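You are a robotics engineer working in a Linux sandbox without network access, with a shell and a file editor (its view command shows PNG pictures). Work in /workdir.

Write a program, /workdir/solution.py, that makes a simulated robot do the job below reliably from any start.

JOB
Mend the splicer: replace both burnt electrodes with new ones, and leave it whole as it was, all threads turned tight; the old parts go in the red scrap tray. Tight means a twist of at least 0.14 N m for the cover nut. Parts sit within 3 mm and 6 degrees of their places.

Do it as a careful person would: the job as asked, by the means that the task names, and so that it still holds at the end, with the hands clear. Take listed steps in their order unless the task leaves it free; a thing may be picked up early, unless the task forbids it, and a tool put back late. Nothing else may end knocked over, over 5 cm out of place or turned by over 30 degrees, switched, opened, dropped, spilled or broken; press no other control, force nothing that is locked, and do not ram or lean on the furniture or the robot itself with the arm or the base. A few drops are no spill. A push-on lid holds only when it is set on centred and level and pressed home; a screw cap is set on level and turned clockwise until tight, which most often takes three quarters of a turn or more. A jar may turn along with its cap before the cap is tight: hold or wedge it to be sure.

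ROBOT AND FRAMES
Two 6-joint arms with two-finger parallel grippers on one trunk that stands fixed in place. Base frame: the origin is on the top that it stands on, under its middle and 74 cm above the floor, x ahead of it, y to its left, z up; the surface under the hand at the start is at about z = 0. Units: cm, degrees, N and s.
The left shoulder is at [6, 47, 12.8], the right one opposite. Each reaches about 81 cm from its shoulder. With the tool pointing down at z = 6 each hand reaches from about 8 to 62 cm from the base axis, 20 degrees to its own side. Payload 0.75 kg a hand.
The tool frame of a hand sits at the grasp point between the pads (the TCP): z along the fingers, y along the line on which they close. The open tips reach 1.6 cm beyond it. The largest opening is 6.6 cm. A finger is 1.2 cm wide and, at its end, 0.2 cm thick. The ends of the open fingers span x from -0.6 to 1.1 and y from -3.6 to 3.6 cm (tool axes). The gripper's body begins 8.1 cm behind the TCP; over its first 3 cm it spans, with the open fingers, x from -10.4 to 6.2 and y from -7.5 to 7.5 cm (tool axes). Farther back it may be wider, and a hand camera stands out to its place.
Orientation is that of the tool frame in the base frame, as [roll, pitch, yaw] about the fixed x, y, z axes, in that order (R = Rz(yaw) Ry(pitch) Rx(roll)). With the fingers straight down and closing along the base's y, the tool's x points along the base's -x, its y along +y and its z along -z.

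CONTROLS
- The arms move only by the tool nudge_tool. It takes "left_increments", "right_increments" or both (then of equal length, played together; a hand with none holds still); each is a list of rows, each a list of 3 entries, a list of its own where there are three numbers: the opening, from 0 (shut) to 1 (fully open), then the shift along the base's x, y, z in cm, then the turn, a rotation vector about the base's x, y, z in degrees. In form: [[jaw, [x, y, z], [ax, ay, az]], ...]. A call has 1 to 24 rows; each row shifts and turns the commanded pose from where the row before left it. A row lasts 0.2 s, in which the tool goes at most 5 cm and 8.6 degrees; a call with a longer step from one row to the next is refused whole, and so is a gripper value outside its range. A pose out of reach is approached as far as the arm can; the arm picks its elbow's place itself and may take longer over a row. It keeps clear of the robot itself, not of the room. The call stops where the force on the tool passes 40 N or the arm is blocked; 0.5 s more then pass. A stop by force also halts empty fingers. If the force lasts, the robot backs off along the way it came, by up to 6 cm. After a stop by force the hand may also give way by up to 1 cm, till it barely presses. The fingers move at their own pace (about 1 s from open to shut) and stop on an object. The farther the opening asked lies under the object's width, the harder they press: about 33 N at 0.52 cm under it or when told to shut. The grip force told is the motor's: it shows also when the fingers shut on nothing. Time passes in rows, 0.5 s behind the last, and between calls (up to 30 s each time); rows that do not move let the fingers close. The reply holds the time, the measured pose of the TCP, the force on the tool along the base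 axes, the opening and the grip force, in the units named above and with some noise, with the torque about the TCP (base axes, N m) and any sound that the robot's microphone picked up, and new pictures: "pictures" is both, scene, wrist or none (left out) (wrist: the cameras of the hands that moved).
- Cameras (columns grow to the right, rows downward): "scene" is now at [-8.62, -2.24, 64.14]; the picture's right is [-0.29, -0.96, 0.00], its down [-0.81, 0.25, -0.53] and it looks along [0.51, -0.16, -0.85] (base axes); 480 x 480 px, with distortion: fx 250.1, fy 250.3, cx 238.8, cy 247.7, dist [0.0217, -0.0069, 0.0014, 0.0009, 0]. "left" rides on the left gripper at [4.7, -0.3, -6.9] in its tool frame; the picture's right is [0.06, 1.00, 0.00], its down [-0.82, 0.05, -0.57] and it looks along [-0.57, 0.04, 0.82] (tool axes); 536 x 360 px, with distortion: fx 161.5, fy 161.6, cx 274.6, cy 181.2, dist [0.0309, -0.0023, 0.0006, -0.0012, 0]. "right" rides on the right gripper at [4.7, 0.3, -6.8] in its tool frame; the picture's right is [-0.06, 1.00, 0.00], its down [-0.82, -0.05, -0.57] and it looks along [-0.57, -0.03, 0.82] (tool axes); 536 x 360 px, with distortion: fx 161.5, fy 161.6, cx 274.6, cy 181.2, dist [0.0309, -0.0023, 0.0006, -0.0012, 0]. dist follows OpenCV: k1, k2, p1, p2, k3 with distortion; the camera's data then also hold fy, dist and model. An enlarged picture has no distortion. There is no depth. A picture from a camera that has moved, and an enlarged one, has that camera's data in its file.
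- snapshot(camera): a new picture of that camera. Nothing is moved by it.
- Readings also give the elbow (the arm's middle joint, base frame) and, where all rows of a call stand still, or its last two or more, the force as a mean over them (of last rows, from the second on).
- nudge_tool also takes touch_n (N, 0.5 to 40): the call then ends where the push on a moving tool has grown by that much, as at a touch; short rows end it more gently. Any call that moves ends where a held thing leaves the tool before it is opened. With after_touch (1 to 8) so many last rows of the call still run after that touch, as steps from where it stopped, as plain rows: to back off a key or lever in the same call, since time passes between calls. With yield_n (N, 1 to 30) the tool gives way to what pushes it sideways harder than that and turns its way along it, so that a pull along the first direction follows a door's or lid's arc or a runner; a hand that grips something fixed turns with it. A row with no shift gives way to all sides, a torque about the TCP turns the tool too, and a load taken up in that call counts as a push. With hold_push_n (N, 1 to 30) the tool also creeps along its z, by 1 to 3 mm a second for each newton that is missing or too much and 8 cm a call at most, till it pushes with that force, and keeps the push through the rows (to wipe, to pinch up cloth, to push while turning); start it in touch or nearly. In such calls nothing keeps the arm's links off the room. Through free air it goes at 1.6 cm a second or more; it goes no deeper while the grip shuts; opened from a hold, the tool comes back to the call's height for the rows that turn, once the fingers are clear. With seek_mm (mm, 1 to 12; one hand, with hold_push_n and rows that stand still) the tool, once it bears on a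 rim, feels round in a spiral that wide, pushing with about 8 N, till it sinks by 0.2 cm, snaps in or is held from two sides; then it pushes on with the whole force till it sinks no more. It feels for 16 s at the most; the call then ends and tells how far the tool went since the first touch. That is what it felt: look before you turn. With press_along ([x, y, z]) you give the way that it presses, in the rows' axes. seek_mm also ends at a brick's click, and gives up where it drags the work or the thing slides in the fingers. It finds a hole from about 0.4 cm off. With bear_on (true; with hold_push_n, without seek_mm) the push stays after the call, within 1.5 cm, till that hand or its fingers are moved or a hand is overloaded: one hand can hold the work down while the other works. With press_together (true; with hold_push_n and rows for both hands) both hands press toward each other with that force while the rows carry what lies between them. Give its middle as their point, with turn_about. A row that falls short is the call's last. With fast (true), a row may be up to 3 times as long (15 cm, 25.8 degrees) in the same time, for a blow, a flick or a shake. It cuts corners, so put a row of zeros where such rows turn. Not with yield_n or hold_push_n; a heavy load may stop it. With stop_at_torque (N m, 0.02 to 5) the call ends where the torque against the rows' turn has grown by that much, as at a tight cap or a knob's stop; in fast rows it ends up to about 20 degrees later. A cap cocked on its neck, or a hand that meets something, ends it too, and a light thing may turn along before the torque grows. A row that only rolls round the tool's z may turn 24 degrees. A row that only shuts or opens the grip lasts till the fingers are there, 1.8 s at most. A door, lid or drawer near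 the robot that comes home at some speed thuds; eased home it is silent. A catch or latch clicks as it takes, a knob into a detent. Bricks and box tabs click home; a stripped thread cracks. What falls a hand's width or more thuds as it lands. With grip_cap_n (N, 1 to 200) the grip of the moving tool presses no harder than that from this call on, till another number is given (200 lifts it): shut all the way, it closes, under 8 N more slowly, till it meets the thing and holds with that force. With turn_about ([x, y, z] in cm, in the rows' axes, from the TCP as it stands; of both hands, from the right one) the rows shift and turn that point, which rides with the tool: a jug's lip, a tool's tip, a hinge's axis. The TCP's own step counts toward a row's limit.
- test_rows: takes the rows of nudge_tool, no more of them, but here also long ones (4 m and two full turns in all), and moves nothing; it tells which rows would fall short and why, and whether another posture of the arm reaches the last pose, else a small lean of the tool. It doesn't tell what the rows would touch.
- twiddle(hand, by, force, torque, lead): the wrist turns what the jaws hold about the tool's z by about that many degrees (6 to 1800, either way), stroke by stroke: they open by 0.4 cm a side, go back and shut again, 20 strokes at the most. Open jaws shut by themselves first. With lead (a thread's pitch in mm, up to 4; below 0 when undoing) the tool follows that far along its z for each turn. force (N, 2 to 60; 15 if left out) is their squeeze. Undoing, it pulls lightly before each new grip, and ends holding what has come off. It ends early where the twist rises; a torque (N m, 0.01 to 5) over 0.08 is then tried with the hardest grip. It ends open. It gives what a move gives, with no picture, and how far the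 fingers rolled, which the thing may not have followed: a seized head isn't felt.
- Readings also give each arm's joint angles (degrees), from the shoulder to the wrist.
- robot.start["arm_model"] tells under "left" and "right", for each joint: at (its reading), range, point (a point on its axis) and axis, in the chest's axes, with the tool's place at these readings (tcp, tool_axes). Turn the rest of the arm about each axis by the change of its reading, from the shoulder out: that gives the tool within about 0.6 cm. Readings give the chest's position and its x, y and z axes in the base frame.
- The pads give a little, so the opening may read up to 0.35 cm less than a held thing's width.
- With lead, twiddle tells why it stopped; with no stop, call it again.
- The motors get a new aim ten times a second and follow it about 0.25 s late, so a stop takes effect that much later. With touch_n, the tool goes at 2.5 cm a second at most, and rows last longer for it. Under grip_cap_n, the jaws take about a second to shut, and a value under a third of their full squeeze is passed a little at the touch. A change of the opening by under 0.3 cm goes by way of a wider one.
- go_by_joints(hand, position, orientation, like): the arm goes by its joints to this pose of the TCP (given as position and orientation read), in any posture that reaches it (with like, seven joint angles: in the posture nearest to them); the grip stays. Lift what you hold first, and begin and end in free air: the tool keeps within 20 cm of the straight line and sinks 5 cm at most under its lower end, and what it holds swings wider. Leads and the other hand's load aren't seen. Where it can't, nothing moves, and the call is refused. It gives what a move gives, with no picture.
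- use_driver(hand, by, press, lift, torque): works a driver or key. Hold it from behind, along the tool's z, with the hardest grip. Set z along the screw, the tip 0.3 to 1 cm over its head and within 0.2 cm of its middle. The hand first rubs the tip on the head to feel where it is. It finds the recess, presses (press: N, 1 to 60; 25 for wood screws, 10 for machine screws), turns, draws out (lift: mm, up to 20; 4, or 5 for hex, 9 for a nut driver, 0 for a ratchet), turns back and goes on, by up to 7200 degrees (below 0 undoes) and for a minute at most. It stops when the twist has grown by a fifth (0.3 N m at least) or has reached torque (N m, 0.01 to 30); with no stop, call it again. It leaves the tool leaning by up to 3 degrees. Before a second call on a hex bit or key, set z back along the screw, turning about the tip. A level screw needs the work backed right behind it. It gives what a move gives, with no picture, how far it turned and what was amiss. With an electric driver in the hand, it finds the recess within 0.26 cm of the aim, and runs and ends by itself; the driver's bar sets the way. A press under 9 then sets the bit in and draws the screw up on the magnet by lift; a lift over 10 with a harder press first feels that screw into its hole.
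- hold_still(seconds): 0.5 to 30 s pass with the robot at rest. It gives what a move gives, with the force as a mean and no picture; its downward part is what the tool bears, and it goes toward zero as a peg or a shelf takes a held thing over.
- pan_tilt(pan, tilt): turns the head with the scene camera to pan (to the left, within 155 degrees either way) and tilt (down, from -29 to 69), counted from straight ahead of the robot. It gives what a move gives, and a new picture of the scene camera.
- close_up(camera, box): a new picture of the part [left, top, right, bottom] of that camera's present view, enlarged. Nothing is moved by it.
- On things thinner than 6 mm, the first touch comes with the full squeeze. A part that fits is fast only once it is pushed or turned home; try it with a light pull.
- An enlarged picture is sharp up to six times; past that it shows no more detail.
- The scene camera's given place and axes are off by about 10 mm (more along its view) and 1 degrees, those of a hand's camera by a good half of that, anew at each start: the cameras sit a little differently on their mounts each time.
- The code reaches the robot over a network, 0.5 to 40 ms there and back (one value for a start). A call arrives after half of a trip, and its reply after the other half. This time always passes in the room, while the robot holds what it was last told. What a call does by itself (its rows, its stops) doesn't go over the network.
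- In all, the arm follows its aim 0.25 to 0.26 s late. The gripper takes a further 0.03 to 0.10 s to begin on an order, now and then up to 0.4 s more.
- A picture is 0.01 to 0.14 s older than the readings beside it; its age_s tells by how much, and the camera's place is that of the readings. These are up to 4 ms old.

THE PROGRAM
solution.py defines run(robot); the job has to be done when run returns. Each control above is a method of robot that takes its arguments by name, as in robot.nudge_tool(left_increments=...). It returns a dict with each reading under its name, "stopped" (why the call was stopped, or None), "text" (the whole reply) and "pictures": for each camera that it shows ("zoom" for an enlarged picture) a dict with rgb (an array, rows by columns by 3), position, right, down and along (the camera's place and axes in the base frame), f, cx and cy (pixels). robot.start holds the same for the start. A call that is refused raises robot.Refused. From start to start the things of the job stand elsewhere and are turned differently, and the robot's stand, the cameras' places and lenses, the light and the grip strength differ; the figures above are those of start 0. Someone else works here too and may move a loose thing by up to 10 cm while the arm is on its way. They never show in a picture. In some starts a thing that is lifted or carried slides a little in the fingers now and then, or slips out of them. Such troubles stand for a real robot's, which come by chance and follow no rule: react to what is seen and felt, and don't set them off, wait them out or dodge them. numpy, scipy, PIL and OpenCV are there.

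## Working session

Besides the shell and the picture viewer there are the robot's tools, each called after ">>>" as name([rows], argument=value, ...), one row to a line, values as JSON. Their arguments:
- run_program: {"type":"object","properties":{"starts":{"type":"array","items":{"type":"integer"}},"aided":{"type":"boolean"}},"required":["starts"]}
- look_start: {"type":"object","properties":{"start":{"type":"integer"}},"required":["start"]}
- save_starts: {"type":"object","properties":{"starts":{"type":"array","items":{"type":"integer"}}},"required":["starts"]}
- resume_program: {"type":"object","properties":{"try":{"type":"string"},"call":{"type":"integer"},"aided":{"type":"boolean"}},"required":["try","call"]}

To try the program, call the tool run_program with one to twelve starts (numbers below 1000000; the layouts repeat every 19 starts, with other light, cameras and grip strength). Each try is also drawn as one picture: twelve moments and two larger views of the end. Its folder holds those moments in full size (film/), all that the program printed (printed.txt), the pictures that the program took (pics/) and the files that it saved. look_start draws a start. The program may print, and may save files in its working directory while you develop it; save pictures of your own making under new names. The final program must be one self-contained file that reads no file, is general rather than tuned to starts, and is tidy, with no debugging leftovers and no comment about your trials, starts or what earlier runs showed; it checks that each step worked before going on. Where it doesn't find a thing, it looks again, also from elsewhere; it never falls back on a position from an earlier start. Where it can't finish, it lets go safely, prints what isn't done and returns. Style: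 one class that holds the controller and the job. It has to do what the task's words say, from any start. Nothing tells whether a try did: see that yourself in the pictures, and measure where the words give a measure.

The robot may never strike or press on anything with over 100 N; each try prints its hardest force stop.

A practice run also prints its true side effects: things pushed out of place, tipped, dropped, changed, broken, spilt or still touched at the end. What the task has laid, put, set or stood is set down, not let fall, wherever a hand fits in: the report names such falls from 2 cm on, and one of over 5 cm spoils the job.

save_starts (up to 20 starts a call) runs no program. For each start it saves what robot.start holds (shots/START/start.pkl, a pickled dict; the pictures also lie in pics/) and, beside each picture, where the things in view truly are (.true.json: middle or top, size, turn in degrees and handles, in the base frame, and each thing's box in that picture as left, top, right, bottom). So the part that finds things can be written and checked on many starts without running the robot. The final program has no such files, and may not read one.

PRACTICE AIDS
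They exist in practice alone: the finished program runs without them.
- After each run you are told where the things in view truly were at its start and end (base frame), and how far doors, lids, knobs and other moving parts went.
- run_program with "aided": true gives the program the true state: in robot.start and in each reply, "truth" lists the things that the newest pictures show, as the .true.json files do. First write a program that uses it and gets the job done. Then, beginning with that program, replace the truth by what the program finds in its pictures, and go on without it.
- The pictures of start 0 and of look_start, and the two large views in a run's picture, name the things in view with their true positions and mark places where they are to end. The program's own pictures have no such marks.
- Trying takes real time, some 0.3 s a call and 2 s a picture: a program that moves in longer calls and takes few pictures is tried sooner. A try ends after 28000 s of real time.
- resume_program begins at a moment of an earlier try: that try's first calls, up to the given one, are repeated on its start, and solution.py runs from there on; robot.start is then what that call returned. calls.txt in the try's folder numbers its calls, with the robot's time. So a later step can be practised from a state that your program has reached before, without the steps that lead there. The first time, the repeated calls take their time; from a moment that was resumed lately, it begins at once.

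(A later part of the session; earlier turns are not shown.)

```bash
cd /workdir && for f in t56.py t57.py t58.py t53.py t50.py t36.py show.py t41.py; do echo "#### $f"; cat $f; done; ls runs | tail -30
```

```text
#### t56.py
from show import *
import re
def wides(run):
    out=[]
    for f in sorted(glob.glob(f'runs/{run}/v/*[0-9].pkl'),key=lambda f:(len(f),f)):
        d=pickle.load(open(f,'rb'))
        if d.arm is None and d.f<300: out.append((d.n,f))
    return out
def view_at(run,call):
    n=0
    for l in open(f'runs/{run}/log.txt'):
        m=re.search(r'chart v(\d+)',l)
        if m: n=int(m.group(1))
        if l.split() and l.split()[0].isdigit() and int(l.split()[0])>call: return n
ims=[]
for run,call,c in (('043_start61',590,(17.9,-4.8,1.1)),('043_start57',487,(18.7,10.9,1.1)),('043_start50',894,(41.7,-21.5,1.1)),('043_start62',940,(17.3,23.1,1.1)),('043_start60',491,(8.1,-15.6,.9)),('043_start47',722,(14.6,-15,.6))):
    W=wides(run); n=view_at(run,call); after=[w for w in W if w[0]>n][0]
    k=W.index(after); j=k
    while j and W[j][0]-W[j-1][0]<9: j-=1
    before=W[j-1]; print(run,before,after)
    A,B=load(before[1]),load(after[1])
    d=differences(*(features(cv2.GaussianBlur(v.rgb,(0,0),.7)) for v in (A,B)))
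    uv=pixels(B,np.array(c)); print(np.percentile(d,[50,90,99]),d[int(uv[1])-6:int(uv[1])+7,int(uv[0])-6:int(uv[0])+7].max())
    D=cv2.cvtColor(np.uint8((d/.3).clip(0,1)*255),cv2.COLOR_GRAY2RGB); cv2.circle(D,tuple(int(x) for x in uv),10,(255,0,0))
    ims+= [B.rgb.astype(np.uint8)[90:340],D[90:340]]
o=fresh(); sheet(ims,4,o); print(o)
#### t57.py
from show import *
import re
ims=[]
def charts(run,call):
    first=last=None; L=open(f'runs/{run}/log.txt').read().splitlines()
    for i,l in enumerate(L):
        if not l.split() or not l.split()[0].isdigit(): continue
        if int(l.split()[0])>call: break
        m=re.search(r'chart v(\d+)',l)
        if '> move' in l: first=None
        if m:
            last=int(m.group(1)); first=first or last
    return [pickle.load(open(f'runs/{run}/v/chart{n:03d}.pk','rb')) for n in (first,last)]
for run,call in (('50',894),('57',487),('60',491),('61',590),('62',940),('47',253),('57',323),('50',1294),('63',1493),('63',1259),('59',1488),('51',560)):
    A,B=charts('043_start'+run,call)
    d=differences(A.chart,B.chart); ch=(d/.2).clip(0,1); ch[cv2.dilate(np.uint8(A.shown),np.ones((7,7)))>0]=0
    c2=(d/.6).clip(0,1)**2; c2[cv2.dilate(np.uint8(A.shown),np.ones((7,7)))>0]=0
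    print(run,call,'peak %.2f'%cv2.GaussianBlur(ch,(0,0),5).max(),'strong %.2f'%cv2.GaussianBlur(c2,(0,0),5).max())
    g=lambda c: cv2.cvtColor(np.uint8((np.exp(c.chart[...,0])/3).clip(0,255)),cv2.COLOR_GRAY2RGB)
    D=cv2.cvtColor(np.uint8((d/.6).clip(0,1)*255),cv2.COLOR_GRAY2RGB); D[A.shown,2]=255
    cv2.putText(D,f'{run} {call}',(3,14),0,.45,(255,255,0),1)
    ims.append(np.hstack([g(A),g(B),D]))
o=fresh(); sheet(ims,3,o); print(o)
print()
for run,call in (('50',894),('57',487),('60',491),('61',590),('62',940),('47',253),('57',323),('50',1294),('63',1493),('63',1259),('59',1488),('51',560),('47',722),('50',720),('57',815),('57',1031),('60',1299),('58',1398),('63',888),('51',903),('59',1764)):
    A,B=charts('043_start'+run,call)
    d=differences(A.chart,B.chart); near=cv2.distanceTransform(np.uint8(~A.shown),cv2.DIST_L2,3)/10
    out=[]
    for k in (0.8,1.2):
        c=cv2.GaussianBlur(np.float32((d/np.interp(near,[2,3],[k,.3])).clip(0,1)**2*(near>.3)),(0,0),5); p=peaks(c,15,.08)
        out.append(' '.join('%s:%.2f'%(tuple(g[:2].round().astype(int).tolist()),s) for g,s in zip(DECK_GRID[p][:3],c[p])))
    print(run,call,' | '.join(out))
#### t58.py
from show import *
rows=[]
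for run in sorted(glob.glob('runs/043_start*')):
    F=fits(run); done=set()
    for n,name,prior,spread,loose,T,q in F:
        if 'nut' not in name or q<.5 or spread[3] in (12,6) or T[2,2]<.95 or (n,name) in done: continue
        d=pickle.load(open(f'{run}/v/{n:03d}.pkl','rb'))
        if not d.arm or not d.truth: continue
        c=apply(T,(0,0,.9)); ts=[t for t in d.truth if t['name']=='cover nut' and 'centre' in t and np.linalg.norm(t['centre']-c)<2.6]
        if not ts: continue
        t=min(ts,key=lambda t:np.linalg.norm(t['centre']-c)); done.add((n,name))
        v=load(f'{run}/v/{n:03d}.pkl')
        a=np.linspace(-.62,.62,17); G=np.stack(np.broadcast_arrays(a[:,None],a,1.8),-1)
        L=sample(np.log(cv2.GaussianBlur(v.rgb,(0,0),1.0).sum(-1)+45),pixels(v,apply(T,G)))
        m=np.hypot(G[...,0],G[...,1])<.63
        A=np.c_[np.ones(m.sum()),G[m][:,:2]]
        res=L[m]-A@np.linalg.lstsq(A,L[m],rcond=None)[0]
        res2=(L-cv2.GaussianBlur(L,(0,0),2))[m]
        rows.append((t['tilt']>90,d.state[name][0] if name in d.state else None,res.std(),res2.std(),run[-2:],n,q))
for up in (False,True):
  for on in (None,'splicer','hand'):
    r=[x for x in rows if x[0]==up and (x[1]==on or on=='hand' and x[1] in('left','right'))]
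    if r: print(up,on,len(r),np.percentile([x[2] for x in r],[0,5,50,95,100]).round(3).tolist(),np.percentile([x[3] for x in r],[0,5,50,95,100]).round(3).tolist(), sorted(r,key=lambda x:x[3]*(1 if up else -1))[0][4:6])
#### t53.py
from t36 import *
job=state_job('runs/043_start50/state10_2006.pkl'); it=job.new[0]
v=load('runs/043_start50/v/868.pkl'); restore(job,v)
L,R=job.arms; g=it.grasps[1]
R.q=solve(R,R.home); R.T=R.home
end=solve(R,backed(where(it)@g.T,5))
groups={'mast':job.mast,'leaf':placed(job.leaflet.bulk,job.leaflet.T),'spl':placed(job.splicer.bulk,job.splicer.T)}
for height,most in product((0,22,26,30,34),(60,44,32)):
    corners=[R.q, *raised(R, R.q, height, most), *raised(R, end, height, most)[::-1], end]
    path=joint_path(corners)
    out=[]
    for k,s in groups.items():
        room=clearance(R,path,2.3,NO_LOAD,s); i=room.argmin(); out.append('%s %.1f@%s'%(k,room[i],forward(R,path[i])[0][:3,3].round()))
    print(height,most,len(corners),*out)
#### t50.py
from t36 import *
job=state_job('runs/043_start50/state10_2006.pkl'); it=job.new[0]
v=load('runs/043_start50/v/868.pkl'); restore(job,v)
print(it.on, six(it.T), six(job.leaflet.T))
L,R=job.arms; print(np.degrees(R.lean),np.degrees(L.lean))
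for g in it.grasps:
    T=where(it)@g.T; q=solve(R,np.stack([T,backed(T,5)]))
    rooms=[clearance(R,q,g.opening,NO_LOAD,s) for s in (job.mast,placed(job.leaflet.bulk,job.leaflet.T))]
    print(np.degrees(q[0]).round(),np.degrees(q[1,[2,4]]).round(),'reach %.1f'%polar(R,T[:3,3])[0],strain(R,T),rooms)
t=time.time()
for w in job.ways(it,job.splicer): print(w.arm.name,round(w.cost,1),six(w.grasp.T@pose(TIPS,DOWN)).round(1),w.carrier and w.carrier.name,six(w.place).round())
print(time.time()-t)
#### t36.py
from show import *
import sys
def state_job(path):
    job=offline_job(); state,first=pickle.load(open(path,'rb'))
    for old,new in zip(state['things'],job.things): vars(old).update({k:v for k,v in vars(new).items() if k not in ('T','on','seat')})
    vars(job).update(state); return job
if __name__=='__main__':
  for run,k,get in (('038_start49',9,lambda j:j.burnt[1]),('038_start50',5,lambda j:j.nuts[1])):
    job=state_job(glob.glob(f'/workdir/runs/{run}/state{k:02d}_*')[0]); it=get(job)
    print(six(job.splicer.T),six(job.leaflet.T))
    for arm in job.arms:
        for g in it.grasps:
            T=where(it)@g; q=solve(arm,np.stack([T,backed(T,5)]))
            rooms=[clearance(arm,q,it.opening,NO_LOAD,s) for s in (job.mast,placed(job.leaflet.bulk,job.leaflet.T))]
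            print(arm.name,np.degrees(q[0]).round(),np.degrees(q[1,[2,4]]).round(),'reach %.1f'%polar(arm,T[:3,3])[0],strain(arm,T),rooms)
#### show.py
import sys
from lib import *
def offline_job():
    class R: start=pickle.load(open('/workdir/shots/0/start.pkl','rb')); Refused=Exception
    job=SplicerRepair.__new__(SplicerRepair); job.synchronise=lambda arm: None; job.__init__(R); return job
def restore(job,v):
    names={t.name:t for t in job.things}
    for t in job.things:
        if t.name in v.state:
            on,T,W=v.state[t.name]
            if on in ('left','right'):
                arm=[a for a in job.arms if a.name==on][0]; arm.T=W@inv(T); t.on=arm
            else: t.on=on and names[on]
            t.T=T
        elif t.on is None: t.T=None
    return names
def fits(run):
    out=[]
    with open(f'{run}/v/fits.pkl','rb') as f:
        try:
            while 1: out.append(pickle.load(f))
        except EOFError: pass
    return out
def fresh(stem='m'):
    k=len(glob.glob('/workdir/pics/*'))
    return f'/workdir/pics/{stem}{k}.png'
if __name__=='__main__':
    job=offline_job(); ims=[]; cols=2; w=None
    for spec in sys.argv[1:]:
        if spec.startswith('c='): cols=int(spec[2:]); continue
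        if spec.startswith('w='): w=int(spec[2:]); continue
        if spec.startswith('0') and '_' in spec: run='/workdir/runs/'+spec; F=fits(run); continue
        raw=spec.endswith('r'); n=int(spec.rstrip('r'))
        v=load(f'{run}/v/{n:03d}.pkl'); names=restore(job,v); im=v.rgb.astype(np.uint8)
        mine=[f for f in F if f[0]==n]; best={}
        for f in mine:
            if f[1] not in best or f[6]>=best[f[1]][6]: best[f[1]]=f
        for _,name,prior,spread,loose,T,q in ([] if raw else best.values()):
            r=job.match(v,names[name],prior,spread,loose and names[loose]); im=draw(v,r,1,im)
            print(n,name,spread,'was %.2f now %.2f'%(q,r.quality),six(r.T),len(r.good) if hasattr(r,'good') else 0)
            if r.quality>.5 and names[name].T is not None: names[name].T=inv(where(names[name].on))@r.T
        cv2.putText(im,str(n),(5,20),0,.6,(255,255,0),2); ims.append(im)
    out=fresh(); sheet(ims,min(cols,len(ims)),out,w); print(out)
#### t41.py
from lib import *
for L in range(19):
    T=truth(L); out=[]
    def f(n):
        r=[]
        for t in T.get(n,[]):
            c=t['centre']
            if any(np.hypot(c[0]-x[0],c[1]-x[1])<1 for x in r): continue
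            r.append((c[0],c[1],t.get('yaw',t.get('turn',t.get('turned',0)))))
        return ' '.join('(%4.0f %4.0f %4.0f|%2.0f %2.0f)'%(x,y,a,np.hypot(x-6,y-47),np.hypot(x-6,y+47)) for x,y,a in r)
    print('%2d'%L,'S',f('splicer body'),'T',f('red scrap tray'),'E',f('new electrode'),'L',f('leaflet')[:15],'H',f('electrode holder')[:10])
print(T['splicer body'][0])
038_start50
039_start48
040_start48
041_start51
041_start52
041_start53
042_start40
042_start42
042_start46
042_start47
042_start49
042_start50
042_start51
042_start53
042_start54
042_start55
042_start56
042_start57
043_start47
043_start50
043_start51
043_start57
043_start58
043_start59
043_start60
043_start61
043_start62
043_start63
043_start64
043_start67
```

```bash
cd /workdir && cat t55.py; cat lib.py | head -60; for r in runs/042_*; do awk '/> (pick|put|sight_deck)/{last=$0} /> find (left|right)/{print FILENAME, $0}' $r/log.txt | grep -v "splicer.*14" | cut -c1-120; done | head -40; du -sh runs; df -h /workdir | tail -1
```

```text
from show import *
out=pickle.load(open('fallen.pk','rb')); ims=[]; seen={}
for f,name,c,tilt,yaw,uv,k,w in out:
    key=(f.split('/')[1],name,tuple(np.round(c)),round(tilt/20))
    if k<18: continue
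    seen[key]=seen.get(key,0)+1
    if seen[key]>(2 if tilt<170 else 1): continue
    v=load(f); h=3.2*k
    M=np.array([[200/(2*h),0,100-uv[0]*200/(2*h)],[0,200/(2*h),100-uv[1]*200/(2*h)]])
    im=cv2.warpAffine(v.rgb.astype(np.uint8),M,(200,200),flags=cv2.INTER_CUBIC)
    cv2.putText(im,'%s %s t%d z%.0f'%(f.split('/')[1][-2:],f.split('/')[-1][:-4],tilt,c[2]),(3,14),0,.45,(255,255,0),1); ims.append(im)
print(len(ims)); o=fresh(); sheet(ims[:54],9,o); print(o)
import glob,pickle,time,json
for _f in sorted(glob.glob('/workdir/src/[a-d]_*.py')): exec(compile(open(_f).read(),_f,'exec'))
np.set_printoptions(precision=2,suppress=True,linewidth=200)
def six(T): return np.r_[T[:3,3],Rot.from_matrix(T[:3,:3]).as_rotvec(degrees=True)]
def load(f):
    v=pickle.load(open(f,'rb'))
    if hasattr(v,'jpg'): v.rgb=cv2.imdecode(v.jpg,1)[...,::-1]
    v.rgb=np.ascontiguousarray(v.rgb).astype(np.float32)
    if not hasattr(v,'fingers'): v.fingers=[]
    if v.fingers and isinstance(v.fingers[0],tuple): v.fingers=placed(*v.fingers[0])
    for s in v.fingers: vars(s).setdefault('shade',0.55)
    return v
def draw(v,res,k=1,im=None):
    if im is None: im=cv2.resize(v.rgb.astype(np.uint8),None,fx=k,fy=k,interpolation=cv2.INTER_CUBIC)
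    if getattr(res,'edges',None) is not None:
        uv=pixels(v,apply(res.T@inv(res.turned),res.edges.P))
        for p,g in zip(uv,res.good): cv2.circle(im,tuple(int(a*8) for a in (p+.5)*k-.5),7,(0,255,255) if g else (255,0,0),-1,16,3)
    return im
def wire(v,model,T,k=1,im=None,col=(255,0,255)):
    if im is None: im=cv2.resize(v.rgb.astype(np.uint8),None,fx=k,fy=k,interpolation=cv2.INTER_CUBIC)
    for s in model:
        uv=np.clip((pixels(v,apply(T,s.points))+.5)*k-.5,-5000,5000)
        for i,j,_,_ in s.edges: cv2.line(im,tuple(int(a*8) for a in uv[i]),tuple(int(a*8) for a in uv[j]),col,1,16,3)
    return im
def sheet(ims,cols,out,w=None):
    if w: ims=[cv2.resize(i,(w,int(w*i.shape[0]/i.shape[1])),interpolation=cv2.INTER_AREA) for i in ims]
    H=max(i.shape[0] for i in ims);W=max(i.shape[1] for i in ims)
    ims=[np.pad(i,((0,H-i.shape[0]),(0,W-i.shape[1]),(0,0))) for i in ims]
    while len(ims)%cols: ims.append(ims[0]*0)
    cv2.imwrite(out,np.vstack([np.hstack(ims[i:i+cols]) for i in range(0,len(ims),cols)])[...,::-1])
def truth(layout):
    T={}
    for f in glob.glob(f'/workdir/shots/{layout}/pics/*.true.json')+glob.glob(f'/workdir/runs/02[56]_start{layout+19}/*.pkl'):
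        if f.endswith('pkl'): j=pickle.load(open(f,'rb')).truth or []
        else: j=json.load(open(f)); j=j if isinstance(j,list) else j.get('things',j)
        for t in j:
            if 'centre' in t: T[(t['name'],tuple(t['centre']))]=t
    out={}
    for (n,_),t in T.items(): out.setdefault(n,[]).append(t)
    return out
runs/042_start40/log.txt  392  553  879     > find right first electrode cover [18.68 -3.49 10.54] 18
runs/042_start46/log.txt  898 1306 1818    > find left mirror bridge [36.24 19.9   2.89] 5
runs/042_start46/log.txt  934 1363 1883    > find left mirror bridge [36.25 26.04  0.44] 5
runs/042_start47/log.txt  115  164  294     > find right mirror bridge [17.51 -4.24 13.13] 18
runs/042_start47/log.txt  771 1091 1470     > find right first cover nut [25.27 -2.49 11.95] 18
runs/042_start47/log.txt 1026 1447 1971     > find right first cover nut [25.28 -2.5  11.94] 18
runs/042_start47/log.txt 1079 1516 2081     > find right first cover nut [25.27 -2.52 11.9 ] 18
runs/042_start47/log.txt 1134 1586 2189     > find right first cover nut [25.29 -2.5  11.92] 18
runs/042_start49/log.txt  448  643  832    > find right second new electrode [-5.04 -9.54  0.08] 13
runs/042_start50/log.txt  220  285  429     > find right first cover nut [ 45.67 -19.06  11.87] 18
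runs/042_start50/log.txt  275  380  600     > find right first cover nut [37.21 -9.76 12.1 ] 18
runs/042_start50/log.txt  318  442  712     > find right first cover nut [ 40.5  -10.62  13.91] 18
runs/042_start50/log.txt  351  496  821     > find right first cover nut [ 40.76 -10.55  13.91] 18
runs/042_start50/log.txt  397  564  928     > find right first cover nut [ 40.65 -10.52  13.97] 18
runs/042_start50/log.txt  424  603 1013     > find right first cover nut [ 40.74 -10.51  13.91] 18
runs/042_start50/log.txt  433  622 1043    > find right first cover nut [ 41.51 -14.87  11.27] 13
runs/042_start50/log.txt  448  650 1097    > find right first cover nut [ 43.56 -11.04  14.26] 13
runs/042_start50/log.txt  508  755 1284     > find right first cover nut [ 40.58 -10.49  13.95] 18
runs/042_start50/log.txt  559  834 1422     > find right first cover nut [35.86 -9.98 12.28] 18
runs/042_start53/log.txt  429  621  876     > find right first burnt electrode [19.2  -4.22 10.78] 18
runs/042_start55/log.txt  230  327  513     > find left second cover nut [17.98  0.   13.32] 18
12G	runs
/dev/vda        252G   13G   69G  16% /
```

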